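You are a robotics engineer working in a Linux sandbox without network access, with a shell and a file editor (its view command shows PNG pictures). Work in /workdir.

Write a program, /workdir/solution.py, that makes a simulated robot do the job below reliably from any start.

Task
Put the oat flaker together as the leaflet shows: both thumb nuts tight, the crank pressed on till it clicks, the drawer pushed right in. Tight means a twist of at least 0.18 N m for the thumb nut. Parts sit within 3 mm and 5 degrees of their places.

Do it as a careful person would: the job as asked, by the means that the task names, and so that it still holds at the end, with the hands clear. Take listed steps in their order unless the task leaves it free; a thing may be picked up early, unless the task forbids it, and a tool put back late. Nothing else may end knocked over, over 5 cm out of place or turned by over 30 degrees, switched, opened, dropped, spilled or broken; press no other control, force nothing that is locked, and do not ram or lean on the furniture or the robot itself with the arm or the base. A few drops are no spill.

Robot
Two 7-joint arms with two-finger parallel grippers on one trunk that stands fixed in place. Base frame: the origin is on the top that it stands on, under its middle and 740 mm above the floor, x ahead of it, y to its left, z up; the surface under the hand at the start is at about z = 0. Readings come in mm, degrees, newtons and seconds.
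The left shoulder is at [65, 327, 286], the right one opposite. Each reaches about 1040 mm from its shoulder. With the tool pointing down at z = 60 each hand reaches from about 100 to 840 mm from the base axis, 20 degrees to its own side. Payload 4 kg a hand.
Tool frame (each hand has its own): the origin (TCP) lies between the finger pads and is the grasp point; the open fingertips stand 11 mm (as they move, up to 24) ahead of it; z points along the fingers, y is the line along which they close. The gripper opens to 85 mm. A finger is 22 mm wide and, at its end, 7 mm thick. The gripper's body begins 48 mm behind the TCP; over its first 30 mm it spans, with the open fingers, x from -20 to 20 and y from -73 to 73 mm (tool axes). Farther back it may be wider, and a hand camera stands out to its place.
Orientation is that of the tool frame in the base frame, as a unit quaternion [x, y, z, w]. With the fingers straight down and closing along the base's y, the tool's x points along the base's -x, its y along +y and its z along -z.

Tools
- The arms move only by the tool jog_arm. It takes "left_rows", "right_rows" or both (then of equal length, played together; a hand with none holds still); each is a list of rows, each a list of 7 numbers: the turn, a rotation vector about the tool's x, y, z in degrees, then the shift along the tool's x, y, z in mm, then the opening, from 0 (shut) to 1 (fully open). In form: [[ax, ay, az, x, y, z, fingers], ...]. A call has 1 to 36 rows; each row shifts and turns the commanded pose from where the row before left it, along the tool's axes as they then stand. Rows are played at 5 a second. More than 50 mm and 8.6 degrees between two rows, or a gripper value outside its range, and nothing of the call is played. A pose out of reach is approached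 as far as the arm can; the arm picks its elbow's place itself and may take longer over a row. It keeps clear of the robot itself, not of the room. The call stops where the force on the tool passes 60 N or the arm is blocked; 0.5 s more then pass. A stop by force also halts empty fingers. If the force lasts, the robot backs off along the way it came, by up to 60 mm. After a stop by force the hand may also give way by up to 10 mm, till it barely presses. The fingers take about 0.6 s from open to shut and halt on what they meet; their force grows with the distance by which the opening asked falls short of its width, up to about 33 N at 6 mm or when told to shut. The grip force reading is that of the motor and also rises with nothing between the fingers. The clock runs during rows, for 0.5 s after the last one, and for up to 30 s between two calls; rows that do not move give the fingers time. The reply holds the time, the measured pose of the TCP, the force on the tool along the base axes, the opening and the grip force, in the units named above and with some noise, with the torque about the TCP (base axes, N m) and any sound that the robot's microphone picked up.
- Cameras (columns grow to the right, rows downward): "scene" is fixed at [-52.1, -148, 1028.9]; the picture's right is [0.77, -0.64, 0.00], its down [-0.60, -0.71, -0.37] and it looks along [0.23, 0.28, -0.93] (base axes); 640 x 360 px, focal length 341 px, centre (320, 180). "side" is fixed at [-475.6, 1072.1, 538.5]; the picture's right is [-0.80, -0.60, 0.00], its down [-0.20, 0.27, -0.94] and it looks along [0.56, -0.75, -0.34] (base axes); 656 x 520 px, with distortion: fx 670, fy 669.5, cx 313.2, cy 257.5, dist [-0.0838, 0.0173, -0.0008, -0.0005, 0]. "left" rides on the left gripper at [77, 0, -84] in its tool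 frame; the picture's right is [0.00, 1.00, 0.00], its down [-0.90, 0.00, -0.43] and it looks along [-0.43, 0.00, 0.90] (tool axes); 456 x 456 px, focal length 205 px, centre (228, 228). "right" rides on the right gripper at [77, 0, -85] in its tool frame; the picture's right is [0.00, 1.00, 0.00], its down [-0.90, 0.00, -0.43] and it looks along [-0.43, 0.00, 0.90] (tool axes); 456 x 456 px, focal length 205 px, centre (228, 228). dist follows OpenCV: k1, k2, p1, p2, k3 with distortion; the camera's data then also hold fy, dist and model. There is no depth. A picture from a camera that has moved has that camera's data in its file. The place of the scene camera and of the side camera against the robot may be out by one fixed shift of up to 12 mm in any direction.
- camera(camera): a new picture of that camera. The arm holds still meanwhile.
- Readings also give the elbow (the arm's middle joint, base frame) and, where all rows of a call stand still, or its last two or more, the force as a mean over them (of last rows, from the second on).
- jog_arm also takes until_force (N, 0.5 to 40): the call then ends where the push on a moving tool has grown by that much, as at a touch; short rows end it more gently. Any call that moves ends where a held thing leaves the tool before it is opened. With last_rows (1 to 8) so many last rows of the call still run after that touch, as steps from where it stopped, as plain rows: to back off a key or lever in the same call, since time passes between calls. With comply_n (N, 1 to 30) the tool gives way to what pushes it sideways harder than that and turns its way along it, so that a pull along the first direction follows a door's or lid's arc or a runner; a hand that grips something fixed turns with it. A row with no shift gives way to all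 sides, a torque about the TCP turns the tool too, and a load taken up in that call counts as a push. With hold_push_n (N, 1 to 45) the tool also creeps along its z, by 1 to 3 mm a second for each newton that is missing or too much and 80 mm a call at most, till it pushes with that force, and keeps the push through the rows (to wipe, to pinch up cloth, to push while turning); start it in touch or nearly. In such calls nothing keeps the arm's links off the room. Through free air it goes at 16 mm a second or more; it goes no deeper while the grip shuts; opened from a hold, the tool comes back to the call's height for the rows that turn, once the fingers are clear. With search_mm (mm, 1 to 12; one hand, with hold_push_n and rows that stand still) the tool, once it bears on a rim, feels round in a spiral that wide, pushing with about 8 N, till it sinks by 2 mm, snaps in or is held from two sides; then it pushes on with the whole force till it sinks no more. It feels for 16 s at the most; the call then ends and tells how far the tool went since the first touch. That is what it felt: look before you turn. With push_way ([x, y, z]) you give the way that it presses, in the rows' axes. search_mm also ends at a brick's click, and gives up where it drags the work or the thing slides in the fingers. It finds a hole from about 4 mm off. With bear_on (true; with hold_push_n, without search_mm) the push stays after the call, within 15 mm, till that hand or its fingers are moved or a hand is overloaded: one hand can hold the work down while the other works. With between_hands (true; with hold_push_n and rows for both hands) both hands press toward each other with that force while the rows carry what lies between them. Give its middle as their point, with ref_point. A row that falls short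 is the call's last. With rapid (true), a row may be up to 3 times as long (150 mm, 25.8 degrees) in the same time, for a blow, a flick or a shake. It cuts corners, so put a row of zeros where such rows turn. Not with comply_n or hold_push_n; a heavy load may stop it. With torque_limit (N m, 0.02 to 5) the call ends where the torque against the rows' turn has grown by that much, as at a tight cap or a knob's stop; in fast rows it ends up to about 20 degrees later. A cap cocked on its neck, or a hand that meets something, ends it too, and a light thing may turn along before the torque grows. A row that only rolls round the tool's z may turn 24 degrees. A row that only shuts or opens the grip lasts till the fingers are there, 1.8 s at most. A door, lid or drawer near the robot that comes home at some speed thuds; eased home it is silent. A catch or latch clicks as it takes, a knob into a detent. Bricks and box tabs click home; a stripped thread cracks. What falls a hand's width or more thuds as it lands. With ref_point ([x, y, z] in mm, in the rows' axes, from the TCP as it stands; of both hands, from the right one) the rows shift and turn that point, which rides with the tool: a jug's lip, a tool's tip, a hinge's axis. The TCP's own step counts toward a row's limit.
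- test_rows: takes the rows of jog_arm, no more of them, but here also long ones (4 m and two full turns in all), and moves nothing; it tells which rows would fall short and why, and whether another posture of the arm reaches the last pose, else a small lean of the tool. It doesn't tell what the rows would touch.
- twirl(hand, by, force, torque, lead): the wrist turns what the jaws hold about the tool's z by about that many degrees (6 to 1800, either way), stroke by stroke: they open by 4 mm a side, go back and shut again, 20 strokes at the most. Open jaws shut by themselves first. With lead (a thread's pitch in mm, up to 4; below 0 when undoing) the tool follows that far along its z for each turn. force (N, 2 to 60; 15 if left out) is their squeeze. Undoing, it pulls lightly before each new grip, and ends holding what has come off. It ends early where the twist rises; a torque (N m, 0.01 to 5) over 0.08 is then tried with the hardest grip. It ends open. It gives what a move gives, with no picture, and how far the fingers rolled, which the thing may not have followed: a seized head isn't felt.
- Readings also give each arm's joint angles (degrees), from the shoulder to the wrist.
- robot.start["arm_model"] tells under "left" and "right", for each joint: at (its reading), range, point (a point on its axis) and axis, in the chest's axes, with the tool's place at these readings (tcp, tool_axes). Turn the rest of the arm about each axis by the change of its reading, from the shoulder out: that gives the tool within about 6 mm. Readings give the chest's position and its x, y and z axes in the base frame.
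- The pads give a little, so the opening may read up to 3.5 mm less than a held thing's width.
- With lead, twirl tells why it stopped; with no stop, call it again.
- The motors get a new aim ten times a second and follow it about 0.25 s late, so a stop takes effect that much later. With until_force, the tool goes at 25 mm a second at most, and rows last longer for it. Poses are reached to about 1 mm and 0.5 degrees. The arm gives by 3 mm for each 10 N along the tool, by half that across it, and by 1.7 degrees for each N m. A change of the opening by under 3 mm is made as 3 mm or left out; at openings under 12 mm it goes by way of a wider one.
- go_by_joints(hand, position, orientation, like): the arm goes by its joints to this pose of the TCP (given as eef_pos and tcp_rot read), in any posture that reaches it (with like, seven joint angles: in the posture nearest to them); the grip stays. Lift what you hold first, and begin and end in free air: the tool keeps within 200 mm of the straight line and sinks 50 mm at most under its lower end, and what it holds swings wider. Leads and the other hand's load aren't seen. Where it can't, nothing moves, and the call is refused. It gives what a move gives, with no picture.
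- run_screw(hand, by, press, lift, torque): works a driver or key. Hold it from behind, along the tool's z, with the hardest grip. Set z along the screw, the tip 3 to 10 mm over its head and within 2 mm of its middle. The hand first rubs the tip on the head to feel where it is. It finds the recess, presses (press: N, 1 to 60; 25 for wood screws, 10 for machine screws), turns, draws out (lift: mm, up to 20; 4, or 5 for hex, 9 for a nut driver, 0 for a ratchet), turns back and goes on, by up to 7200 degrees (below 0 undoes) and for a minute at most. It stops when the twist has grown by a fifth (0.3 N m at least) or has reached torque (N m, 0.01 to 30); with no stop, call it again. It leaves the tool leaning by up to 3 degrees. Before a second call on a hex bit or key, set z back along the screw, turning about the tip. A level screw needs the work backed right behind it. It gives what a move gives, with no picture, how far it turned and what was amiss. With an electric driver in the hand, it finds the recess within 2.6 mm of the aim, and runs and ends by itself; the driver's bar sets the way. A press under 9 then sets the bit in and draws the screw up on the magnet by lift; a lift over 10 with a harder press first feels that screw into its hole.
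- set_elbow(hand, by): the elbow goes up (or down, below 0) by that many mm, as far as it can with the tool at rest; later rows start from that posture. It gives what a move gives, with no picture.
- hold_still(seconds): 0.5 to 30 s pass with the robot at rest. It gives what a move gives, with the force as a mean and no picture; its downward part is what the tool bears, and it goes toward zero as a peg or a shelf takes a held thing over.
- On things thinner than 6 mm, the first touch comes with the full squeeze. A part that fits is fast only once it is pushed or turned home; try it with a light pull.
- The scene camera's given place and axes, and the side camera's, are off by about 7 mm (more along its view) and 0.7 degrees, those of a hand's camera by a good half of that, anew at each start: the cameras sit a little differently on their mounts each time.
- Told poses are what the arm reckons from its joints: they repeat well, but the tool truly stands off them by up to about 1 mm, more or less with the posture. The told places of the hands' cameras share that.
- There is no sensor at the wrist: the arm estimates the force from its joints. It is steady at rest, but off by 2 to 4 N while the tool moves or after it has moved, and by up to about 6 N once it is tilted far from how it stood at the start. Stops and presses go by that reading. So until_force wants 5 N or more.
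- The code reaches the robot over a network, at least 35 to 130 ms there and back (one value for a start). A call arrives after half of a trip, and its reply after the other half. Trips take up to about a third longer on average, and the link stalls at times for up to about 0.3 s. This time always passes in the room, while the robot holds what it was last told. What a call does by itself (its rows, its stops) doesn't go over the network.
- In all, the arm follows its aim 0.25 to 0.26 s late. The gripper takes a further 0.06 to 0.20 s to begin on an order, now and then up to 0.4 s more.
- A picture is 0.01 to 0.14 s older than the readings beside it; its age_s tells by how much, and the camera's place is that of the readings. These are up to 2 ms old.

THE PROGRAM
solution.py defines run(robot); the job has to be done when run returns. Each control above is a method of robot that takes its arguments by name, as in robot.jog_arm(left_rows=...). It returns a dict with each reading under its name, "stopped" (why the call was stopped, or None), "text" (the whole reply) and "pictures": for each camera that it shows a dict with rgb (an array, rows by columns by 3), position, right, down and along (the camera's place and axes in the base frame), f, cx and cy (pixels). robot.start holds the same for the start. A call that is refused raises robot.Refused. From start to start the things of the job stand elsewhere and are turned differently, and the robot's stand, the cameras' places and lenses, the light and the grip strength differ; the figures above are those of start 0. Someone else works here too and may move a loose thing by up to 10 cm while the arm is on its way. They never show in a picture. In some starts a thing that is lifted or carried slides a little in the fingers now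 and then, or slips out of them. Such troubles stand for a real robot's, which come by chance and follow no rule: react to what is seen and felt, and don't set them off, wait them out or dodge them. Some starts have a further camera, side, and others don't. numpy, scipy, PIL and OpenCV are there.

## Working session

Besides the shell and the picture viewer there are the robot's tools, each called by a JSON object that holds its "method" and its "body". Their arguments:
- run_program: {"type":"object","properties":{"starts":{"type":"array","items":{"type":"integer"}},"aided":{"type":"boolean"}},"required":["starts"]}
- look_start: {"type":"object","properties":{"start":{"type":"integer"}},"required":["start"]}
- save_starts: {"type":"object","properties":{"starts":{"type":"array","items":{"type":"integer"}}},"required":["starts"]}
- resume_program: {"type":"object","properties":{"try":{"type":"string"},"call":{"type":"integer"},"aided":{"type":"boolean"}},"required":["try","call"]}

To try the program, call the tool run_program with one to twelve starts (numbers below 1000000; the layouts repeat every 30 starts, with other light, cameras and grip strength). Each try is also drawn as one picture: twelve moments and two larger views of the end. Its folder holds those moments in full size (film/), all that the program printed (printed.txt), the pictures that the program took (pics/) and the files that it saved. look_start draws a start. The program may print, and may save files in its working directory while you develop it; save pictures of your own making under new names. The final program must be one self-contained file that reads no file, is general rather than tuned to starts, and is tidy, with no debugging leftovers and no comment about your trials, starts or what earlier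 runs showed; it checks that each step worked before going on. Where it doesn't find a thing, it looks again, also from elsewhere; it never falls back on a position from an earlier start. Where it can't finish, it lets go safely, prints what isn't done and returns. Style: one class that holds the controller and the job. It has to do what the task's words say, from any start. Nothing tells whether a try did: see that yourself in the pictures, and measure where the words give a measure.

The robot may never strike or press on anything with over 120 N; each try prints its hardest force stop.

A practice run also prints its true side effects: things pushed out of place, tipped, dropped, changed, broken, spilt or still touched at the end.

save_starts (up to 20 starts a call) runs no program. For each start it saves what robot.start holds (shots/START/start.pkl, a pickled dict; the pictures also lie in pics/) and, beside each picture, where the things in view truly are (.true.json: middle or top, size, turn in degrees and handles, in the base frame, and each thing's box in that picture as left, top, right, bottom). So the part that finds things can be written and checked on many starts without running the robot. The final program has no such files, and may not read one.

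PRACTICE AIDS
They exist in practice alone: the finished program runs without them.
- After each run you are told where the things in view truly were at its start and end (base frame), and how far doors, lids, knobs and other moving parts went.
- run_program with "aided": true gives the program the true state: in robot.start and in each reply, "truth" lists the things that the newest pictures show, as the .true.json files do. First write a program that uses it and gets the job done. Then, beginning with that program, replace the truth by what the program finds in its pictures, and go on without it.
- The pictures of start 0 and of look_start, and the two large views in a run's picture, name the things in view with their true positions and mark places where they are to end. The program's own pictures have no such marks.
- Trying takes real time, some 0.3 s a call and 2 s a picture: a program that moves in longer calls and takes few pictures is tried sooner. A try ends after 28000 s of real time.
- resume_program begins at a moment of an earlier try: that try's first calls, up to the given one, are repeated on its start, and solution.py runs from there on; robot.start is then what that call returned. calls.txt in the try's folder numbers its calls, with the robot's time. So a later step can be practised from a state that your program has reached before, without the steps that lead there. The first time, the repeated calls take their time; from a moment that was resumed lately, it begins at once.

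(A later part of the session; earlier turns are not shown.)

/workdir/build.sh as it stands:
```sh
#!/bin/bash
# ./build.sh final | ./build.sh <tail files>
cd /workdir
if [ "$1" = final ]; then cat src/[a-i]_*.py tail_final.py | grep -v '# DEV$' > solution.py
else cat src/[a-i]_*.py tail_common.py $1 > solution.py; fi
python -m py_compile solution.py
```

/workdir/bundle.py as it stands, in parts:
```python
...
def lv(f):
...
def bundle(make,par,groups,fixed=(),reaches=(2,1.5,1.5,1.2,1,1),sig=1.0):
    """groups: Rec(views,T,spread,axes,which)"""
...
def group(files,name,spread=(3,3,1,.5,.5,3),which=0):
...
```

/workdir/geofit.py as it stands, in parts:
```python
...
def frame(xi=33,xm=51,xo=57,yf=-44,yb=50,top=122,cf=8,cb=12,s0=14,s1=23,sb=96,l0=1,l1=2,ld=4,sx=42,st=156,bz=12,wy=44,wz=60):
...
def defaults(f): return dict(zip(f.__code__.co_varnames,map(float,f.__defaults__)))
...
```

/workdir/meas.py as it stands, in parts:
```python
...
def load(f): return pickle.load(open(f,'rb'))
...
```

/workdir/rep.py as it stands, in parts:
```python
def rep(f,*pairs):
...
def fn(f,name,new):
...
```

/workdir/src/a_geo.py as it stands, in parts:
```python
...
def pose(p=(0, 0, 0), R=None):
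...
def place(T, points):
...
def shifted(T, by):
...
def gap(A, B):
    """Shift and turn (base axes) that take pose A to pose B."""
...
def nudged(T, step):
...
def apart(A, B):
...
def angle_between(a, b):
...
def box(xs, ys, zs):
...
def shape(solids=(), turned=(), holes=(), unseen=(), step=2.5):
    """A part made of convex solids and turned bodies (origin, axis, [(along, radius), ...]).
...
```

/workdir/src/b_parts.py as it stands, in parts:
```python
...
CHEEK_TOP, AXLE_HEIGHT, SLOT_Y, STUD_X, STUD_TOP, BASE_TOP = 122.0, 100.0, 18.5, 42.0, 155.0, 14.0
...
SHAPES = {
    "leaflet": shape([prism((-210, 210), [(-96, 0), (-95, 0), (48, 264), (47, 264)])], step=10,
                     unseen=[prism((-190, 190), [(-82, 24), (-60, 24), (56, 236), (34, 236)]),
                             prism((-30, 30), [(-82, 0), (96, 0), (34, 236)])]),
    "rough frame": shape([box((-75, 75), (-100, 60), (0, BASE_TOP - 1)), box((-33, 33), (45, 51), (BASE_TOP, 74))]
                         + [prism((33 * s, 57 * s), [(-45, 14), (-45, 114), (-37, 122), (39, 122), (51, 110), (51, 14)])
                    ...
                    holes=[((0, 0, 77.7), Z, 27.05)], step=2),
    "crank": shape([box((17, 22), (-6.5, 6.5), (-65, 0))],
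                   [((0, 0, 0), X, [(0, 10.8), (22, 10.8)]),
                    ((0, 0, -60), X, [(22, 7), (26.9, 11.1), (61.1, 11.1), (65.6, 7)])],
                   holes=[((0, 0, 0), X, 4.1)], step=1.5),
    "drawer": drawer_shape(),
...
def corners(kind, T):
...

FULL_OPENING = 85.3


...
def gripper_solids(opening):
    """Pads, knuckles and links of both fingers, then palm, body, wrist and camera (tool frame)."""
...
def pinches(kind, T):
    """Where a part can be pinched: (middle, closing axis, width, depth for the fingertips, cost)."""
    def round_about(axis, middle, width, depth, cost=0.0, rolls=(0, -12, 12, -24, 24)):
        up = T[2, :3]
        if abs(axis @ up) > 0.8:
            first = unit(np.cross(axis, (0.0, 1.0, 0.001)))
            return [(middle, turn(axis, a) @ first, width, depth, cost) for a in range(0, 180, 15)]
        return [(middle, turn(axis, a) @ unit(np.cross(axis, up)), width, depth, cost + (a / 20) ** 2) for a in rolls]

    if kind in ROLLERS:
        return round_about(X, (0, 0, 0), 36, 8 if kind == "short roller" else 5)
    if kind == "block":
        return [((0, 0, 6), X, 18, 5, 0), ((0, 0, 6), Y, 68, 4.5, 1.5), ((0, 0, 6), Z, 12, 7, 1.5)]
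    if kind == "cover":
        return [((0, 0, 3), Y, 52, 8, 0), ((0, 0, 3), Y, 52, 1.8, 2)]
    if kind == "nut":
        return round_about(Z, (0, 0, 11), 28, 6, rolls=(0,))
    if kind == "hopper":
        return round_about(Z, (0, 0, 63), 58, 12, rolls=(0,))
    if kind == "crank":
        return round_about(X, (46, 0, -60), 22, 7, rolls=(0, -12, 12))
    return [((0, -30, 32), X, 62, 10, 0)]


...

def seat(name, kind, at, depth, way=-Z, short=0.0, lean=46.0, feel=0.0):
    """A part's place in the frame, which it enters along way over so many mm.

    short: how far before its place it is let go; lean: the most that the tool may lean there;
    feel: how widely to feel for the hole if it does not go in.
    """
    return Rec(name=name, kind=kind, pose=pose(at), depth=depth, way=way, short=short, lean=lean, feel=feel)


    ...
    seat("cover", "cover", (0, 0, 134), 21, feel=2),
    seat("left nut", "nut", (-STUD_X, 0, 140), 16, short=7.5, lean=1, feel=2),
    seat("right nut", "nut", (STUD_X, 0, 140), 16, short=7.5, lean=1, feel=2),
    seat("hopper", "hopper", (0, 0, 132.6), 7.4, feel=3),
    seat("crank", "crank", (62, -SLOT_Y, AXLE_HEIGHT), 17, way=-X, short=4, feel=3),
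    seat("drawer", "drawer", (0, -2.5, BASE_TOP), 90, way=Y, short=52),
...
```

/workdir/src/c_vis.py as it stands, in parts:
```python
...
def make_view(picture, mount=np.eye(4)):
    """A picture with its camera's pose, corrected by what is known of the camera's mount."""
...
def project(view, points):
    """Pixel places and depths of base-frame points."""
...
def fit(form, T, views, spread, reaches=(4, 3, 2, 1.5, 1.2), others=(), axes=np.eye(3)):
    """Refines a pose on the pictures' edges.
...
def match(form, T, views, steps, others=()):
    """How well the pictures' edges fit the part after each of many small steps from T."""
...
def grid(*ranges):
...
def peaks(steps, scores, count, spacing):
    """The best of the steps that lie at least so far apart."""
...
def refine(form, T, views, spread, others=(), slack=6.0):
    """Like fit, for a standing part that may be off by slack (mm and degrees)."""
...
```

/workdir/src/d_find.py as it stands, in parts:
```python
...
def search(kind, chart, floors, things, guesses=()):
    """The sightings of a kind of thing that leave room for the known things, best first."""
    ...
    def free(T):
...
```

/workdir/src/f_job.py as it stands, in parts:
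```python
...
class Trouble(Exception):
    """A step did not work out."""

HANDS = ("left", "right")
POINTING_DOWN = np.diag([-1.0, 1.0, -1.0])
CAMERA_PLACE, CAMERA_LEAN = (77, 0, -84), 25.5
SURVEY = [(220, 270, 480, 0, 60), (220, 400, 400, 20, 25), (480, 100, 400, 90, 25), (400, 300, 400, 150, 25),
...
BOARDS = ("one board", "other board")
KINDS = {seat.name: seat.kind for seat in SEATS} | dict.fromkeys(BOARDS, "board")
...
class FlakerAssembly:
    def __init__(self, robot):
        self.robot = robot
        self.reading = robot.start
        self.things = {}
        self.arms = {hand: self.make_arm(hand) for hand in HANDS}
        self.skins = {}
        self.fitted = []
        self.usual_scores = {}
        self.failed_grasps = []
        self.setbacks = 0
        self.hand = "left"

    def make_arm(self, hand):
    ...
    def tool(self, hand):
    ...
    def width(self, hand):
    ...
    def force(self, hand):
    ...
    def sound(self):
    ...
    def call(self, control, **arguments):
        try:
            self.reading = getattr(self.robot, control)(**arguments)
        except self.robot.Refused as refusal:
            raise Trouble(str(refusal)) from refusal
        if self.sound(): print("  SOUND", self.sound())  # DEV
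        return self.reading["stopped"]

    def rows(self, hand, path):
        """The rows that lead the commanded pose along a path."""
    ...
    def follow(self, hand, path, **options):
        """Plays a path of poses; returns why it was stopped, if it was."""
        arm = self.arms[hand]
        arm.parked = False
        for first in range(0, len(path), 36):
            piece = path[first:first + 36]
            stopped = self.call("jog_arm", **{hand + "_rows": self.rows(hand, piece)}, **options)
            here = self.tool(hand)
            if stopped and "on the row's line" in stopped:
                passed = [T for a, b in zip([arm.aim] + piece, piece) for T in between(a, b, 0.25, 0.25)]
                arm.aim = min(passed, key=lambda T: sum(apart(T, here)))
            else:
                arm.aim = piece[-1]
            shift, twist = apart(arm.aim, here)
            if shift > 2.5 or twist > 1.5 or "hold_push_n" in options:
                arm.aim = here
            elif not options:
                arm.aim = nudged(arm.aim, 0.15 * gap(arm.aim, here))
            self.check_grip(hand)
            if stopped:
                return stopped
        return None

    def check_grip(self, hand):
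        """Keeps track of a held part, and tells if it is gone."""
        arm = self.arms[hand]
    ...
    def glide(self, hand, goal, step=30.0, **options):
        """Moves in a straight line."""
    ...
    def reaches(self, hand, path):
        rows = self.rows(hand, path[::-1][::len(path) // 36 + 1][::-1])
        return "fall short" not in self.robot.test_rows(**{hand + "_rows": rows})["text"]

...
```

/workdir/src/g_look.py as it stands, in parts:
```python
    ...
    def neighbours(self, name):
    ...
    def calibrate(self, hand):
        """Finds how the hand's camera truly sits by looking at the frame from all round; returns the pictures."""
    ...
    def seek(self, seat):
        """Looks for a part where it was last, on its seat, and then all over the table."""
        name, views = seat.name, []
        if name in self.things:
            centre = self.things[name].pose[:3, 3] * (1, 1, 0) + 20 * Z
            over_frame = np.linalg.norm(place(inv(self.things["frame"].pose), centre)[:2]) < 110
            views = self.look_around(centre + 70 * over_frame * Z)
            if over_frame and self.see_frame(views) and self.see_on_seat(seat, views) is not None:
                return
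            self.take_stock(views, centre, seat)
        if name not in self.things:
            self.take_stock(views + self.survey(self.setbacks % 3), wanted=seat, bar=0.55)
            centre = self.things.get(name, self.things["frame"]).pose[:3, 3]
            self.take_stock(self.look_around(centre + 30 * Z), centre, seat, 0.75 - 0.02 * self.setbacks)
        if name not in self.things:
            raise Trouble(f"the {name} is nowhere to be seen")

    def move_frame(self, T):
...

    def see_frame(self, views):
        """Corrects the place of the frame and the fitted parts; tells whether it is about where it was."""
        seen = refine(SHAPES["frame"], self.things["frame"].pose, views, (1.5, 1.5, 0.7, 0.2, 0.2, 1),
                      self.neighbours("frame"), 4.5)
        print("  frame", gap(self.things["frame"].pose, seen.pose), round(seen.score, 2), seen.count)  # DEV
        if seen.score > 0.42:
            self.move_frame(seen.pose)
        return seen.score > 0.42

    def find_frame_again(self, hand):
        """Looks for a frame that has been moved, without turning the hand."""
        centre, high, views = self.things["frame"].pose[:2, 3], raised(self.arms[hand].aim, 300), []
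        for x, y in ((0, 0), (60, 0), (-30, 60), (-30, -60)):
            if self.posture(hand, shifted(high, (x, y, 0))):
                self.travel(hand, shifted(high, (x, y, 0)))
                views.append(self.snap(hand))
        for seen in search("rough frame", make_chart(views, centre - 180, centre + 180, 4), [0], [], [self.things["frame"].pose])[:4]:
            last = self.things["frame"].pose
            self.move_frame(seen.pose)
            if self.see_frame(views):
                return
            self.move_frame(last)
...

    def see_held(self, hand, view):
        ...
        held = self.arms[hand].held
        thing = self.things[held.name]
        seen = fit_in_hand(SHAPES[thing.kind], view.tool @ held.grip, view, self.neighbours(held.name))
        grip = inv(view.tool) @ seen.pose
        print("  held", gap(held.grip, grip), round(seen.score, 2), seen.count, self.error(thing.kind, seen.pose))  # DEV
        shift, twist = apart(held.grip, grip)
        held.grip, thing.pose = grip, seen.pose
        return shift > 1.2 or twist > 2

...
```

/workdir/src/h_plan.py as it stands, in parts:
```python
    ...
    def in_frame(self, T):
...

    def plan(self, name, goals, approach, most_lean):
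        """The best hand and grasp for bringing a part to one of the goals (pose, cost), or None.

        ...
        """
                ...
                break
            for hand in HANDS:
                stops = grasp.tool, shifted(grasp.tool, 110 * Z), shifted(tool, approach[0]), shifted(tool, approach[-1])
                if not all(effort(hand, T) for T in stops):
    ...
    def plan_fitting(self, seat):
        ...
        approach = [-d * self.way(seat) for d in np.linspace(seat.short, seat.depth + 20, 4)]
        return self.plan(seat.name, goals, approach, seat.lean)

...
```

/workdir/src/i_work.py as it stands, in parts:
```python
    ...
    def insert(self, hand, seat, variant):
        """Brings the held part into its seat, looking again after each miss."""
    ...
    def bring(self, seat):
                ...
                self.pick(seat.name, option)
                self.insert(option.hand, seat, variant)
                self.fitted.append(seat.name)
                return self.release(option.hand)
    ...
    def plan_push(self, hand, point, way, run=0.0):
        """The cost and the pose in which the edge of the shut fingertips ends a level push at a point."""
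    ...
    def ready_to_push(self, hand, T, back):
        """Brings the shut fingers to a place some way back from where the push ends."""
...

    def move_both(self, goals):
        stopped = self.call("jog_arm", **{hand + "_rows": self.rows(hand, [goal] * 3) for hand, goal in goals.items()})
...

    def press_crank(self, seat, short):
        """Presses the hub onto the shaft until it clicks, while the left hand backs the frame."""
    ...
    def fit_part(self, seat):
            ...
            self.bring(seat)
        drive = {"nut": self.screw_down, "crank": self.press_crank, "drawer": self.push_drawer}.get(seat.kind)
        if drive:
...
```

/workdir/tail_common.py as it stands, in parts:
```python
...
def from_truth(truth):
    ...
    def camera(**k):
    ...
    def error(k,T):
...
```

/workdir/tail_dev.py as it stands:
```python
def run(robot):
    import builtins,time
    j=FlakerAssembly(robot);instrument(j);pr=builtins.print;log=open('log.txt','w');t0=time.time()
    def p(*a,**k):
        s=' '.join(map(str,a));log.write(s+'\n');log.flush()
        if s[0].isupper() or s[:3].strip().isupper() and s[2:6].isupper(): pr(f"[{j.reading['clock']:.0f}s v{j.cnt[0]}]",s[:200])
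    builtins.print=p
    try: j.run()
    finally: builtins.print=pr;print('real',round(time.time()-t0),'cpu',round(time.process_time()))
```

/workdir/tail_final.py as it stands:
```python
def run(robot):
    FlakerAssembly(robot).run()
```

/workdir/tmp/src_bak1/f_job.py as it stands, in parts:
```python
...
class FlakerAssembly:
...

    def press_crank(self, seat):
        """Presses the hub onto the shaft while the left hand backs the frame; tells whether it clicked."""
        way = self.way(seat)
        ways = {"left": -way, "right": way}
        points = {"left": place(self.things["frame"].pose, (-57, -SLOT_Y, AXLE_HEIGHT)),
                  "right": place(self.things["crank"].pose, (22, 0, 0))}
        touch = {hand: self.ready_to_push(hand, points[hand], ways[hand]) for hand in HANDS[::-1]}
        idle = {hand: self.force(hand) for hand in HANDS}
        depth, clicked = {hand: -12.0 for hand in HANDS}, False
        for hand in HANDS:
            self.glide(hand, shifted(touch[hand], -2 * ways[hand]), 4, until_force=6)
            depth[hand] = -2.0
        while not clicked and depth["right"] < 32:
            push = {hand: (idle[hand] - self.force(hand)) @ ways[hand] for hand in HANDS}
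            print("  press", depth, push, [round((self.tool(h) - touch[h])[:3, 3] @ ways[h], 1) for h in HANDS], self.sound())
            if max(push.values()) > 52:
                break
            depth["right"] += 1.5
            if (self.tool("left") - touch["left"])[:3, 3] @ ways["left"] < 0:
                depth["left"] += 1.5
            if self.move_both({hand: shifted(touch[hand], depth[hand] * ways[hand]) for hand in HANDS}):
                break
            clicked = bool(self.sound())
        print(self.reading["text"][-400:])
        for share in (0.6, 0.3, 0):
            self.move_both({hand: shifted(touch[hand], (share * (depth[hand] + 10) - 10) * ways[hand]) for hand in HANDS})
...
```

View /workdir/tmp/a.png

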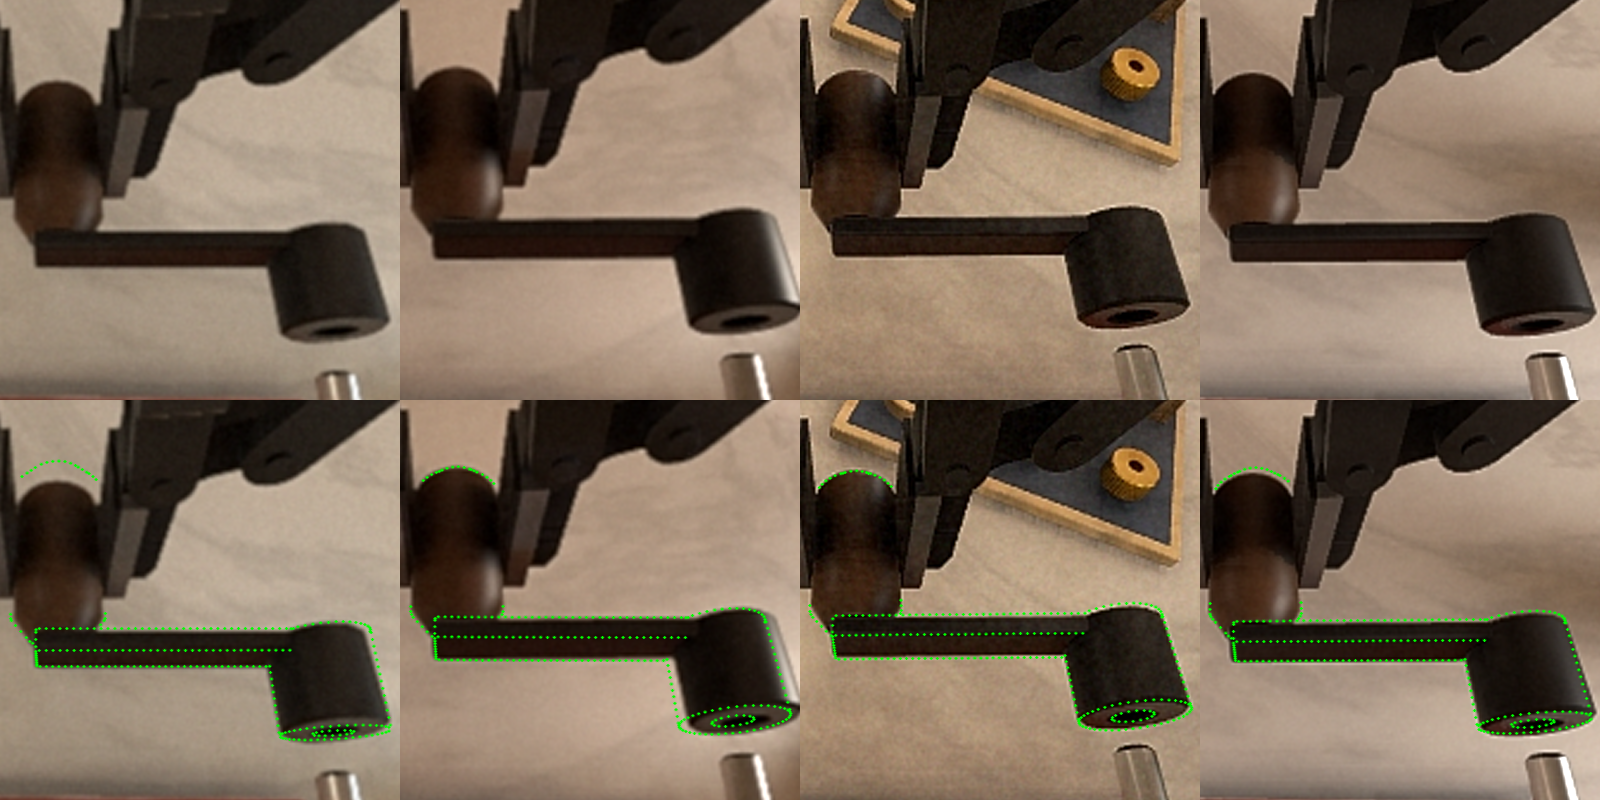

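```bash
cd /workdir && cat > tmp/cr2.py <<'E'
import sys;sys.path.insert(0,'/workdir')
from crop import *
fs=[f for f in sorted(glob.glob('runs/02[45]_start*/v*.pkl')) if int(f[-7:-4])>60 and (load(f)['held'] or {}).get('name')=='crank']
def make(which=0,hl=22,hr=10.8,p0=17,p1=22,pw=6.5,pl=65,R=60,h0=22,h1=26.9,h2=61.1,h3=65.6,r0=7,r1=11.1,bore=4.1):
    return shape([box((p0, p1), (-pw, pw), (-pl, 0))],[((0, 0, 0), X, [(0, hr), (hl, hr)]),((0, 0, -R), X, [(h0, r0), (h1, r1), (h2, r1), (h3, r0)])],holes=[((0, 0, 0), X, bore)], step=1.5)
rng=np.random.default_rng(0);G=[]
for f in fs:
    v,th,d=lv(f);T=th['crank'].pose;ax=v.tool[:3,:3]
    if d['held']['grip'][0,0]>0 or v.tool[2,3]>200: continue
    res=[]
    for k in range(60):
        s=rng.normal(size=6)*(1,.5,2,2,4,1)*(k>0);s=np.kron(np.eye(2),ax)@s
        res.append(fit(SHAPES['crank'],nudged(T,s),[v],(2,1,2,3,4,2),(2.5,2,1.5,1.2,1.2,1),(),ax))
    b=max(res,key=lambda r:r.score);t=[t for t in d['truth'] if t['name']=='flaker crank'][0]
    print(f[5:],round(res[0].score,2),round(b.score,2),gap(d['held']['grip'],inv(v.tool)@b.pose),'handle in tool',place(inv(v.tool)@b.pose,(46,0,-60)),'tilt',round(angle_between(b.pose[:3,0],Z),1),t['tilt'],place(b.pose,(33,0,-30))-t['centre'])
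    G.append(Rec(views=[v],T=b.pose,spread=(2,1,2,3,4,2),axes=ax,others=(),which=0))
pickle.dump([(g.T) for g in G],open('tmp/crT.pkl','wb'))
p=defaults(make);del p['which']
bundle(make,p,G,fixed=('R',))
for g in G: print(place(inv(g.views[0].tool)@g.T,(46,0,-60)),end='')
E
python tmp/cr2.py
```

```text
024_start8/v085.pkl 0.67 0.67 [-0.16  0.81 -1.08  1.97 -0.98  0.44] handle in tool [-1.17  0.19 17.35] tilt 88.6 89 [ 0.14 -0.78 -0.85]
024_start8/v086.pkl 0.66 0.67 [ 0.5  -0.05 -0.08  1.33 -0.69  0.41] handle in tool [-0.8  -0.14 17.68] tilt 88.8 89 [ 0.38 -0.25 -0.78]
025_start11/v068.pkl 0.63 0.69 [-0.06  1.13  1.01  3.11 -3.15  1.57] handle in tool [-0.21 -0.07 19.49] tilt 86.5 90 [ 0.35 -1.32 -0.92]
025_start11/v069.pkl 0.64 0.69 [ 0.66  1.23 -0.12  2.58 -0.61  1.16] handle in tool [-0.01 -0.54 19.9 ] tilt 89.2 93 [ 0.44 -1.66 -1.95]
025_start23/v081.pkl 0.52 0.57 [-0.74  1.31  2.58  3.12 -3.26  1.31] handle in tool [-2.05 -0.07 20.93] tilt 86.2 90 [-0.65 -1.6  -1.65]
025_start23/v082.pkl 0.55 0.57 [ 0.9   1.02 -1.02  4.06 -2.97  1.63] handle in tool [-2.   -0.35 20.65] tilt 86.5 92 [ 0.   -1.59 -2.19]
025_start23/v083.pkl 0.55 0.56 [-0.89  0.49 -1.39  5.19 -3.99  0.99] handle in tool [-2.94 -0.47 20.39] tilt 85.9 91 [-0.21 -0.92 -2.21]
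025_start23/v084.pkl 0.54 0.54 [ 0.57  0.37 -1.86  2.3  -0.54  0.83] handle in tool [-3.97  0.27 21.98] tilt 88.9 94 [-1.39 -2.05 -4.13]
025_start23/v162.pkl 0.61 0.62 [-0.65  0.43 -1.09  0.55  0.86  0.86] handle in tool [-0.76 -0.17 18.32] tilt 90.7 90 [ 0.03 -1.09  0.17]
025_start23/v163.pkl 0.49 0.52 [ 1.15 -0.27  0.02 -2.68 -3.79 -1.56] handle in tool [ 1.71  1.16 12.38] tilt 86.8 90 [2.14 0.58 2.83]
025_start3/v065.pkl 0.52 0.6 [-0.65  1.13  3.83  5.08 -5.73  2.03] handle in tool [-2.94 -0.67 22.28] tilt 83.9 90 [-0.99 -1.41 -2.49]
025_start3/v066.pkl 0.53 0.56 [-0.6   1.02  2.24  6.54 -0.03  2.78] handle in tool [-2.98 -0.54 22.78] tilt 89.2 97 [-0.28 -0.86 -1.82]
025_start3/v101.pkl 0.55 0.57 [ 0.6   1.3   2.11  0.54 -3.82 -0.45] handle in tool [-0.81  1.35 18.72] tilt 86.0 89 [ 1.43 -1.63  0.17]
025_start3/v102.pkl 0.55 0.58 [ 0.09  1.22  1.96  2.73 -3.57  1.3 ] handle in tool [ 0.24  0.39 16.15] tilt 87.0 90 [ 0.23 -0.21  0.73]
025_start8/v066.pkl 0.61 0.65 [ 0.89  0.49  0.73  2.97 -3.66  1.36] handle in tool [-0.23 -0.68 19.16] tilt 86.2 90 [-0.08 -0.82 -1.64]
025_start8/v067.pkl 0.63 0.67 [-0.26  0.4  -0.19  1.48 -0.79  0.57] handle in tool [ 0.01 -0.41 18.53] tilt 89.3 90 [-0.4  -0.15 -0.45]
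{'hl': '21.35+-0.06', 'hr': '10.82+-0.03', 'p0': '17.23+-0.05', 'p1': '21.60+-0.06', 'pw': '6.15+-0.05', 'pl': '65.54+-0.08', 'h0': '22.02+-0.09', 'h1': '28.14+-0.19', 'h2': '60.41+-0.17', 'h3': '64.61+-0.17', 'r0': '7.00+-0.08', 'r1': '10.91+-0.08', 'bore': '4.29+-0.19'} score [0.78 0.78 0.78 0.77 0.74 0.73 0.67 0.6  0.72 0.57 0.68 0.65 0.68 0.63 0.78 0.78] 0.708
[-0.27  0.31 15.86][ 0.08 -0.09 16.18][ 1.31  0.19 17.07][ 1.61 -0.28 17.29][-0.49  0.08 18.51][-0.31 -0.06 18.33][-1.27 -0.15 18.16][-1.98  0.24 18.76][ 0.17  0.46 17.36][ 1.37  0.46 14.33][-1.77 -0.29 20.63][-1.71 -0.12 20.94][-0.07  0.89 19.44][ 0.51  0.51 17.32][ 1.16 -0.44 17.07][ 0.7  -0.38 17.21]
```

```bash
cd /workdir && cat >> tmp/cr2.py <<'E'
print()
for r,ids in(('025_start8',[29,30,31,32,64,65]),('025_start3',[29,30,31,32,63,64]),('025_start11',[29,30,31,32,66,67]),('025_start3',[87,88]),('025_start3',[99,100]),('025_start3',[107,108,109,110]),('025_start23',[180,181,182,183])):
    g=group([f'runs/{r}/v{i:03d}.pkl' for i in ids+[ids[-1]+1]*(ids[0]>100)],'crank',(3,3,2,1,1,3))
    if ids[0]>100: g.views.pop()
    G.append(g)
for k in range(3): p=bundle(make,p,G,fixed=('R',) if k<2 else ())
for g in G[:16]: print(place(inv(g.views[0].tool)@g.T,(46,0,-60)),round(angle_between(g.T[:3,0],Z),1),end=' ')
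E
sed -i 's/range(60)/range(8)/; s/^    print(f\[5:\].*$//' tmp/cr2.py; python tmp/cr2.py | tail -4
```

```text
{'hl': '21.22+-0.06', 'hr': '10.78+-0.03', 'p0': '17.17+-0.05', 'p1': '21.50+-0.05', 'pw': '6.04+-0.04', 'pl': '65.59+-0.07', 'h0': '21.77+-0.09', 'h1': '28.12+-0.17', 'h2': '60.39+-0.15', 'h3': '64.78+-0.13', 'r0': '6.93+-0.07', 'r1': '10.95+-0.05', 'bore': '4.30+-0.08'} score [0.78 0.79 0.76 0.75 0.76 0.74 0.73 0.59 0.74 0.65 0.73 0.69 0.77 0.77 0.78 0.78 0.68 0.56 0.7  0.69 0.64 0.69 0.69] 0.716
{'hl': '21.12+-0.06', 'hr': '10.82+-0.03', 'p0': '17.27+-0.05', 'p1': '21.35+-0.05', 'pw': '6.14+-0.04', 'pl': '65.70+-0.06', 'h0': '21.73+-0.08', 'h1': '28.26+-0.17', 'h2': '60.11+-0.16', 'h3': '64.65+-0.14', 'r0': '6.95+-0.07', 'r1': '10.93+-0.05', 'bore': '4.27+-0.12'} score [0.79 0.8  0.78 0.8  0.77 0.75 0.72 0.59 0.77 0.68 0.71 0.71 0.78 0.78 0.78 0.81 0.67 0.55 0.69 0.67 0.69 0.7  0.7 ] 0.726
{'hl': '21.11+-0.06', 'hr': '10.83+-0.03', 'p0': '17.29+-0.05', 'p1': '21.34+-0.05', 'pw': '6.15+-0.04', 'pl': '65.70+-0.10', 'R': '59.96+-0.09', 'h0': '21.72+-0.08', 'h1': '28.30+-0.17', 'h2': '60.05+-0.17', 'h3': '64.65+-0.14', 'r0': '6.96+-0.07', 'r1': '10.94+-0.05', 'bore': '4.28+-0.08'} score [0.79 0.8  0.77 0.79 0.77 0.75 0.72 0.58 0.76 0.68 0.7  0.71 0.77 0.77 0.79 0.81 0.67 0.56 0.69 0.66 0.69 0.7  0.7 ] 0.723
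[ 0.1   0.44 15.19] 89.0 [ 0.45  0.03 15.49] 89.2 [ 1.79  0.43 16.23] 90.2 [ 2.07 -0.07 16.49] 93.1 [ 0.31  0.18 17.22] 88.7 [ 0.53  0.05 16.99] 90.1 [-0.41 -0.09 16.78] 89.9 [-0.9  0.5 17.3] 93.6 [ 0.52  0.52 16.58] 90.2 [ 0.6  -0.09 16.97] 89.3 [-0.73 -0.17 18.88] 87.9 [-0.79 -0.01 19.33] 94.7 [ 0.56  0.21 18.9 ] 89.3 [ 0.58  0.33 19.09] 90.3 [ 1.5  -0.3  16.55] 89.7 [ 1.14 -0.22 16.46] 89.4 
```

```bash
cd /workdir && python - <<'E'
from rep import *
rep('b','''    "crank": shape([box((17, 22), (-6.5, 6.5), (-65, 0))],
                   [((0, 0, 0), X, [(0, 10.8), (22, 10.8)]),
                    ((0, 0, -60), X, [(22, 7), (26.9, 11.1), (61.1, 11.1), (65.6, 7)])],
                   holes=[((0, 0, 0), X, 4.1)], step=1.5),''','''    "crank": shape([box((17.25, 21.25), (-6.1, 6.1), (-65.7, 0))],
                   [((0, 0, 0), X, [(0, 10.85), (21.25, 10.85)]),
                    ((0, 0, -60), X, [(21.6, 7), (28.3, 10.95), (60, 10.95), (64.65, 7)])],
                   holes=[((0, 0, 0), X, 4.3)], step=1.5),''',
'round_about(X, (46, 0, -60), 22, 7,','round_about(X, (44, 0, -60), 22, 7,',
'''def seat(name, kind, at, depth, way=-Z, short=0.0, lean=46.0, feel=0.0):''','''def seat(name, kind, at, depth, way=-Z, short=0.0, lean=46.0, feel=0.0, hands=HANDS):''',
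'''    feel: how widely to feel for the hole if it does not go in.''','''    feel: how widely to feel for the hole if it does not go in; hands: those that may fit it.''',
'''short=short, lean=lean, feel=feel)''','''short=short, lean=lean, feel=feel,
               hands=hands)''',
'17, way=-X, short=4, feel=3)','17, way=-X, feel=3, hands=("right",))',
'"left nut", "nut", (-STUD_X, 0, 140), 16, short=7.5, lean=1,','"left nut", "nut", (-STUD_X, 0, 140), 16, short=7.5,',
'"right nut", "nut", (STUD_X, 0, 140), 16, short=7.5, lean=1,','"right nut", "nut", (STUD_X, 0, 140), 16, short=7.5,',
'FULL_OPENING = 85.3\n','HANDS = ("left", "right")\nFULL_OPENING = 85.3\n')
rep('f','HANDS = ("left", "right")\n','',
'''        self.setbacks = 0
''','''        self.setbacks = 0
        self.clicked = False
''','''        if self.sound(): print("  SOUND", self.sound())  # DEV
''','''        heard = [line for line in self.reading["text"].splitlines() if line.startswith("heard")]
        self.clicked |= any("snap" in line or "click" in line for line in heard)
        if heard: print("  sound", heard, self.reading.get("heard"))  # DEV
''','''        return "fall short" not in self.robot.test_rows(**{hand + "_rows": rows})["text"]''',
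'''        answer = self.robot.test_rows(**{hand + "_rows": rows})["text"]
        if "fall short" in answer: print("  reach", hand, path[-1][:3, 3], path[-1][:3, 2], len(rows), answer)  # DEV
        return "fall short" not in answer''',
'''            self.check_grip(hand)
            if stopped:
                return stopped
        return None
''','''            self.check_grip(hand)
            if stopped and "left the tool" in stopped:
                return self.follow(hand, path[first + int(np.argmin([sum(apart(T, here)) for T in piece])):], **options)
            if stopped:
                return stopped
        return None
''')
fn('f','sound','')
fn('c','fit_in_hand','''
def fit_in_hand(form, T, view, others, wobble):
    """Like fit, for a part that may have slid or pivoted between the pads, and rolled by wobble degrees."""
    axes = view.tool[:3, :3]
    slips = grid(np.arange(-8, 8.1), [0], np.arange(-6, 12.1), [0], np.arange(-20, 21, 2), [0])
    steps = slips @ np.kron(np.eye(2), axes.T)
    steps[:, :3] += np.radians(np.cross(steps[:, 3:], T[:3, 3] - view.tool[:3, 3]))
    scores = match(form, T, [view], steps, others)
    spread = (1.5, 0.5, 1.5, wobble, 2, 0.6)
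    fits = [fit(form, nudged(T, step), [view], spread, (2.5, 2, 1.5, 1.2, 1.2, 1), others, axes)
            for step in [np.zeros(6)] + peaks(steps, scores, 7, 3)]
    return max(fits, key=lambda f: f.score - np.dot(apart(T, f.pose), (0.006, 0.005)))
''')
fn('g','snap','''
    def snap(self, hand, mask_load=False):
        """A picture from a hand's camera, with the gripper (and, if asked, what it holds) masked out."""
        held = self.arms[hand].held
        view = make_view(self.robot.camera(camera=hand)["pictures"][hand], self.arms[hand].mount)
        view.hand, view.tool = hand, self.tool(hand)
        load = [corners(KINDS[held.name], held.grip)] if held and mask_load else []
        for solid in gripper_solids(self.width(hand))[:7] + load:
            hull = cv2.convexHull(project(view, place(view.tool, solid))[0].round().astype(np.int32))
            mask = cv2.fillConvexPoly(np.zeros(view.free.shape, np.uint8), hull, 1)
            view.free &= cv2.dilate(mask, np.ones((5, 5), np.uint8)) == 0
        return view
''')
fn('g','see_frame','''
    def see_frame(self, views):
        """Corrects the place of the frame and the fitted parts; False if the pictures show that it is not there."""
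        setting = SHAPES["frame"], self.things["frame"].pose, views, (1.2, 1.2, 0.7, 0.15, 0.15, 0.6)
        seen = fit(*setting, (3, 2, 1.5, 1.2, 1), self.neighbours("frame"))
        if seen.count < 80:
            return True
        if seen.score < 0.6:
            seen = max(seen, refine(*setting, self.neighbours("frame"), 4.5), key=lambda f: f.score)
        print("  frame", gap(self.things["frame"].pose, seen.pose), round(seen.score, 2), seen.count, self.error("frame", seen.pose))  # DEV
        if seen.score > 0.42:
            self.move_frame(seen.pose)
        return seen.score > 0.42
''')
rep('g','''                views.append(self.snap(hand))
        for seen in search(''','''                views.append(self.snap(hand, mask_load=True))
        for seen in search(''',
'''        seen = fit_in_hand(SHAPES[thing.kind], view.tool @ held.grip, view, self.neighbours(held.name))
''','''        wobble = 1.5 if thing.kind == "crank" else 0.6
        seen = fit_in_hand(SHAPES[thing.kind], view.tool @ held.grip, view, self.neighbours(held.name), wobble)
''','''        shift, twist = apart(held.grip, grip)
''','''        if seen.score < 0.3:
            self.follow(hand, [self.arms[hand].aim] * 4)
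            return True
        shift, twist = apart(held.grip, grip)
''')
rep('h','def plan(self, name, goals, approach, most_lean):','def plan(self, name, goals, approach, most_lean, hands=HANDS):',
'            for hand in HANDS:\n                stops','            for hand in hands:\n                stops',
'approach, seat.lean)','approach, seat.lean, seat.hands)')
fn('i','move_both','')
fn('i','press_crank','''
    def press_crank(self, seat):
        """Presses the held crank onto its shaft until it clicks, while the left hand backs the frame."""
        arm, way = self.arms["right"], self.way(seat)
        backing = self.plan_push("left", place(self.things["frame"].pose, (-57, -SLOT_Y, AXLE_HEIGHT)), -way)[1]
        if backing is not None and not self.clicked:
            self.ready_to_push("left", backing, 12 * way)
            self.glide("left", shifted(backing, -2 * way), 1.5, until_force=5)
        start, idle, depth = arm.aim, self.force("right"), 0.0
        idle_left = self.force("left")  # DEV
        while not self.clicked and depth < 30 and (idle - self.force("right")) @ way < 48:
            depth += 1.5
            goal = shifted(start, depth * way)
            stopped = self.call("jog_arm", right_rows=self.rows("right", [goal] * 3))
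            arm.aim = self.tool("right") if stopped else goal
            F = self.things["frame"].pose[:3, :3]  # DEV
            print("  press", depth, (self.force("right") - idle) @ F, np.array(self.reading["right_ft_torque"]) @ F, gap(start, self.tool("right")) @ np.kron(np.eye(2), F), self.width("right"), round((self.force("left") - idle_left) @ way, 1), stopped)  # DEV
            if depth % 3 == 0 or self.clicked: self.snap("right")  # DEV
            self.check_grip("right")
        self.glide("right", shifted(self.tool("right"), -(1.5 if self.clicked else seat.depth + 10) * way), 3)
        if not self.arms["left"].parked:
            self.glide("left", shifted(self.arms["left"].aim, 15 * way), 5)
        if not self.clicked:
            raise Trouble("the crank does not click")
''')
rep('i','''                self.insert(option.hand, seat, variant)
''','''                self.clicked = False
                self.insert(option.hand, seat, variant)
                if seat.kind == "crank":
                    self.press_crank(seat)
''','''{"nut": self.screw_down, "crank": self.press_crank, "drawer"''','''{"nut": self.screw_down, "drawer"''')
E
cat > tmp/quick.py <<'E'
def _prep(self):
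    self.things=from_truth(self.robot.start['truth'])
    for n,t in list(self.things.items()):
        t.score=0.65;self.usual_scores[t.kind]=0.6
        if t.kind=='board': self.things[BOARDS[n[0]=='h']]=self.things.pop(n)
    for h in HANDS: self.calibrate(h)
FlakerAssembly.prepare=_prep
_complete=FlakerAssembly.complete
def _c(self,seat):
    if seat.name in REAL: return _complete(self,seat)
    if seat.name in self.things: self.things['spare '+seat.name]=self.things[seat.name]
    self.things[seat.name]=Rec(kind=seat.kind,pose=self.in_frame(seat.pose),score=0.7);self.fitted.append(seat.name)
FlakerAssembly.complete=_c
E
echo 'REAL=("long roller","right block","crank","drawer")' > tmp/real.py
./build.sh "tmp/quick.py tmp/real.py tail_dev.py"
```

```text
(no output)
```

{"method": "run_program", "body": {"starts": [8,11,21,25,26], "aided": true}}

```text
start 8: the program crashed; ended at 795 s after 576 calls; force stops 0; side effects: none; picture: runs/026_start8/film.png
truly, at the start (base frame, mm): oat flaker frame middle [326.0, 68.0, 78.0], turned -81.0 degrees; short roller middle [363.0, 379.0, 28.0], turned -1.0 degrees; long roller middle [303.0, 367.0, 28.0], turned -1.0 degrees; bearing block middle [254.0, 259.0, 23.0], turned -91.0 degrees; bearing block middle [234.0, -52.0, 15.0], turned 104.0 degrees; roller cover middle [242.0, 372.0, 21.0], turned -91.0 degrees; oat hopper middle [444.0, -456.0, 39.0], turned -165.0 degrees; oat drawer middle [248.0, -305.0, 31.0], turned 169.0 degrees; thumb nut middle [264.0, -196.0, 17.0], turned -101.0 degrees; thumb nut middle [323.0, -207.0, 17.0], turned -101.0 degrees; flaker crank middle [347.0, -327.0, 19.0], turned -106.0 degrees; hopper board middle [309.0, -281.0, 9.0], turned -101.0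 degrees; oat flaker leaflet middle [546.0, 217.0, 133.0], turned -90.0 degrees
truly, at the end (base frame, mm): oat flaker frame middle [322.0, 86.0, 78.0], turned -77.0 degrees; short roller middle [363.0, 379.0, 28.0], turned -2.0 degrees; long roller middle [327.0, 74.0, 100.0], turned 13.0 degrees; bearing block middle [253.0, 259.0, 23.0], turned -91.0 degrees; bearing block middle [351.0, 48.0, 119.0], turned 103.0 degrees; roller cover middle [241.0, 372.0, 21.0], turned -91.0 degrees; oat hopper middle [444.0, -456.0, 39.0], turned -165.0 degrees; oat drawer middle [248.0, -305.0, 31.0], turned 169.0 degrees; thumb nut middle [264.0, -196.0, 17.0], turned -101.0 degrees; thumb nut middle [323.0, -207.0, 17.0], turned -101.0 degrees; flaker crank middle [346.0, -5.0, 70.0], turned 13.0 degrees; dish cloth middle [148.0, 839.0, 162.0], its own corners [[70.0, 908.0, 161.0], [70.0, 904.0, 163.0], [222.0, 906.0, 162.0], [221.0, 907.0, 161.0]], 52% lying open; oat flaker leaflet middle [546.0, 217.0, 133.0], turned -90.0 degrees; arepa press middle [388.0, 872.0, 180.0], turned -89.0 degrees; hopper board middle [309.0, -281.0, 9.0], turned -101.0 degrees; arepa press lid middle [558.0, 875.0, 330.0], turned to 110.0 degrees (shut 0.0, open 110.0)
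truly, parts that move: arepa press lid turns from 0 (shut) to 110 (open) degrees: 110 at the start, 110 to 110 on the way, 110 at the end
[204s v36] Setback with the crank: the crank does not click
[312s v55] Setback with the crank: the crank does not click
[426s v74] Setback with the crank: the crank does not click
[482s v81] Setback with the crank: the fingers missed the crank
[571s v99] Setback with the crank: the crank does not click
[672s v118] Setback with the crank: the crank does not click
real 1808 cpu 37
Traceback (most recent call last):
  File "solution.py", line 1830, in run
    try: j.run()
         ~~~~~^^
  File "solution.py", line 1746, in run
    self.complete(to_do[0])
    ~~~~~~~~~~~~~^^^^^^^^^^
  File "solution.py", line 1818, in _c
    if seat.name in REAL: return _complete(self,seat)
                                 ~~~~~~~~~^^^^^^^^^^^
  File "solution.py", line 1720, in complete
    return self.fit_part(seat)
           ~~~~~~~~~~~~~^^^^^^
  File "solution.py", line 1706, in fit_part
    if self.inspect(seat) > TOLERANCE:
       ~~~~~~~~~~~~^^^^^^
  File "solution.py", line 1364, in inspect
    self.find_frame_again(self.hand)
    ~~~~~~~~~~~~~~~~~~~~~^^^^^^^^^^^
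  File "solution.py", line 1297, in find_frame_again
    views.append(self.snap(hand, mask_load=True))
                 ~~~~~~~~~^^^^^^^^^^^^^^^^^^^^^^
TypeError: instrument.<locals>.s2() got an unexpected keyword argument 'mask_load'

start 11: the program ran to its end; ended at 387 s after 240 calls; force stops 0; side effects: none; picture: runs/026_start11/film.png
truly, at the start (base frame, mm): oat flaker frame middle [260.0, 183.0, 78.0], turned -84.0 degrees; short roller middle [331.0, 469.0, 28.0], turned -2.0 degrees; long roller middle [270.0, 457.0, 28.0], turned -2.0 degrees; bearing block middle [220.0, 350.0, 23.0], turned -92.0 degrees; bearing block middle [370.0, 294.0, 15.0], turned -89.0 degrees; roller cover middle [209.0, 463.0, 21.0], turned -92.0 degrees; oat hopper middle [285.0, 24.0, 39.0], turned -147.0 degrees; oat drawer middle [207.0, -272.0, 31.0], turned -178.0 degrees; thumb nut middle [199.0, -162.0, 17.0], turned -88.0 degrees; thumb nut middle [259.0, -160.0, 17.0], turned -88.0 degrees; flaker crank middle [308.0, -272.0, 19.0], turned -94.0 degrees; oat flaker leaflet middle [541.0, 320.0, 133.0], turned -89.0 degrees; roller board middle [270.0, 426.0, 16.0], turned -92.0 degrees; hopper board middle [261.0, -235.0, 9.0], turned -88.0 degrees
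truly, at the end (base frame, mm): oat flaker frame middle [260.0, 187.0, 78.0], turned -83.0 degrees; short roller middle [332.0, 469.0, 28.0], turned -2.0 degrees; long roller middle [264.0, 173.0, 100.0], turned 7.0 degrees; bearing block middle [220.0, 350.0, 23.0], turned -92.0 degrees; bearing block middle [285.0, 148.0, 119.0], turned -83.0 degrees; roller cover middle [209.0, 463.0, 21.0], turned -92.0 degrees; oat hopper middle [285.0, 24.0, 39.0], turned -147.0 degrees; oat drawer middle [268.0, 188.0, 37.0], turned -83.0 degrees; thumb nut middle [199.0, -162.0, 17.0], turned -88.0 degrees; thumb nut middle [259.0, -160.0, 17.0], turned -88.0 degrees; flaker crank middle [274.0, 93.0, 70.0], turned 7.0 degrees; roller board middle [270.0, 426.0, 16.0], turned -92.0 degrees
[370s v49] The oat flaker is assembled.
real 664 cpu 10

start 21: the program ran to its end; ended at 960 s after 659 calls; force stops 0; side effects: none; picture: runs/026_start21/film.png
truly, at the start (base frame, mm): oat flaker frame middle [265.0, 190.0, 78.0], turned -75.0 degrees; short roller middle [293.0, 476.0, 28.0], turned 7.0 degrees; long roller middle [235.0, 455.0, 28.0], turned 7.0 degrees; bearing block middle [202.0, 341.0, 23.0], turned -83.0 degrees; bearing block middle [369.0, 526.0, 15.0], turned 175.0 degrees; roller cover middle [174.0, 452.0, 21.0], turned -83.0 degrees; oat hopper middle [242.0, 18.0, 39.0], turned -92.0 degrees; oat drawer middle [217.0, -268.0, 31.0], turned -176.0 degrees; thumb nut middle [205.0, -158.0, 17.0], turned -86.0 degrees; thumb nut middle [265.0, -154.0, 17.0], turned -86.0 degrees; flaker crank middle [318.0, -264.0, 19.0], turned -92.0 degrees; oat flaker leaflet middle [536.0, 376.0, 133.0], turned -84.0 degrees;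 hopper board middle [270.0, -229.0, 9.0], turned -86.0 degrees; roller board middle [240.0, 424.0, 16.0], turned -83.0 degrees
truly, at the end (base frame, mm): oat flaker frame middle [263.0, 212.0, 78.0], turned -72.0 degrees; short roller middle [295.0, 476.0, 28.0], turned 7.0 degrees; long roller middle [269.0, 198.0, 100.0], turned 18.0 degrees; bearing block middle [202.0, 341.0, 23.0], turned -83.0 degrees; bearing block middle [295.0, 179.0, 119.0], turned 107.0 degrees; roller cover middle [174.0, 452.0, 21.0], turned -83.0 degrees; oat hopper middle [242.0, 18.0, 39.0], turned -92.0 degrees; oat drawer middle [217.0, -268.0, 31.0], turned -176.0 degrees; thumb nut middle [205.0, -158.0, 17.0], turned -86.0 degrees; thumb nut middle [265.0, -154.0, 17.0], turned -86.0 degrees; flaker crank middle [420.0, 0.0, 11.0], turned 72.0 degrees; roller board middle [240.0, 424.0, 16.0], turned -83.0 degrees
[192s v36] Setback with the crank: the crank does not click
[315s v55] Setback with the crank: the crank does not click
[436s v74] Setback with the crank: the crank does not click
[557s v93] Setback with the crank: the crank does not click
[677s v112] Setback with the crank: the crank does not click
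[684s v112] Setback with the crank: the crank slipped out of the fingers
[802s v130] Setback with the crank: the crank does not click
[925s v149] Setback with the crank: the crank does not click
[925s v149] Stopped because the crank could not be fitted. Not done: crank, drawer.
real 2038 cpu 39

start 25: the program ran to its end; ended at 334 s after 203 calls; force stops 0; side effects: none; picture: runs/026_start25/film.png
truly, at the start (base frame, mm): oat flaker frame middle [305.0, 201.0, 78.0], turned -79.0 degrees; short roller middle [311.0, 459.0, 28.0], turned 1.0 degrees; long roller middle [251.0, 443.0, 28.0], turned 1.0 degrees; bearing block middle [375.0, 452.0, 15.0], turned 22.0 degrees; bearing block middle [335.0, 347.0, 23.0], turned 109.0 degrees; roller cover middle [190.0, 446.0, 21.0], turned -89.0 degrees; oat hopper middle [242.0, 11.0, 39.0], turned -104.0 degrees; oat drawer middle [191.0, -261.0, 31.0], turned -176.0 degrees; thumb nut middle [178.0, -152.0, 17.0], turned -86.0 degrees; thumb nut middle [238.0, -148.0, 17.0], turned -86.0 degrees; flaker crank middle [292.0, -257.0, 19.0], turned -92.0 degrees; oat flaker leaflet middle [535.0, 284.0, 133.0], turned -91.0 degrees; roller board middle [252.0, 413.0, 16.0], turned -89.0 degrees
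truly, at the end (base frame, mm): oat flaker frame middle [306.0, 203.0, 78.0], turned -78.0 degrees; short roller middle [312.0, 459.0, 28.0], turned 1.0 degrees; long roller middle [310.0, 188.0, 100.0], turned 12.0 degrees; bearing block middle [375.0, 452.0, 15.0], turned 22.0 degrees; bearing block middle [333.0, 165.0, 119.0], turned 102.0 degrees; roller cover middle [190.0, 446.0, 21.0], turned -89.0 degrees; oat hopper middle [242.0, 11.0, 39.0], turned -104.0 degrees; oat drawer middle [313.0, 203.0, 37.0], turned -78.0 degrees; thumb nut middle [178.0, -152.0, 17.0], turned -86.0 degrees; thumb nut middle [238.0, -148.0, 17.0], turned -86.0 degrees; flaker crank middle [326.0, 108.0, 70.0], turned 12.0 degrees; roller board middle [252.0, 413.0, 16.0], turned -89.0 degrees
[324s v45] The oat flaker is assembled.
real 595 cpu 10

start 26: the program ran to its end; ended at 374 s after 229 calls; force stops 0; side effects: none; picture: runs/026_start26/film.png
truly, at the start (base frame, mm): oat flaker frame middle [313.0, 161.0, 78.0], turned -102.0 degrees; short roller middle [350.0, 444.0, 28.0], turned 3.0 degrees; long roller middle [290.0, 426.0, 28.0], turned 3.0 degrees; bearing block middle [250.0, 316.0, 23.0], turned -87.0 degrees; bearing block middle [453.0, 192.0, 15.0], turned 168.0 degrees; roller cover middle [229.0, 428.0, 21.0], turned -87.0 degrees; oat hopper middle [498.0, -36.0, 39.0], turned -14.0 degrees; oat drawer middle [286.0, -301.0, 31.0], turned -176.0 degrees; thumb nut middle [273.0, -191.0, 17.0], turned -86.0 degrees; thumb nut middle [333.0, -187.0, 17.0], turned -86.0 degrees; flaker crank middle [387.0, -296.0, 19.0], turned -91.0 degrees; oat flaker leaflet middle [595.0, 330.0, 133.0], turned -87.0 degrees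; hopper board middle [338.0, -262.0, 9.0], turned -86.0 degrees; roller board middle [293.0, 396.0, 16.0], turned -87.0 degrees
truly, at the end (base frame, mm): oat flaker frame middle [313.0, 161.0, 78.0], turned -101.0 degrees; short roller middle [351.0, 444.0, 28.0], turned 3.0 degrees; long roller middle [312.0, 147.0, 100.0], turned -11.0 degrees; bearing block middle [250.0, 316.0, 23.0], turned -87.0 degrees; bearing block middle [325.0, 116.0, 119.0], turned 79.0 degrees; roller cover middle [229.0, 428.0, 21.0], turned -87.0 degrees; oat hopper middle [498.0, -36.0, 39.0], turned -14.0 degrees; oat drawer middle [321.0, 159.0, 37.0], turned -101.0 degrees; thumb nut middle [273.0, -191.0, 17.0], turned -86.0 degrees; thumb nut middle [333.0, -187.0, 17.0], turned -86.0 degrees; flaker crank middle [296.0, 68.0, 70.0], turned -11.0 degrees; roller board middle [293.0, 396.0, 16.0], turned -87.0 degrees
[226s v35] Setback with the drawer: the drawer is not where it was
[364s v51] The oat flaker is assembled.
real 634 cpu 17
```

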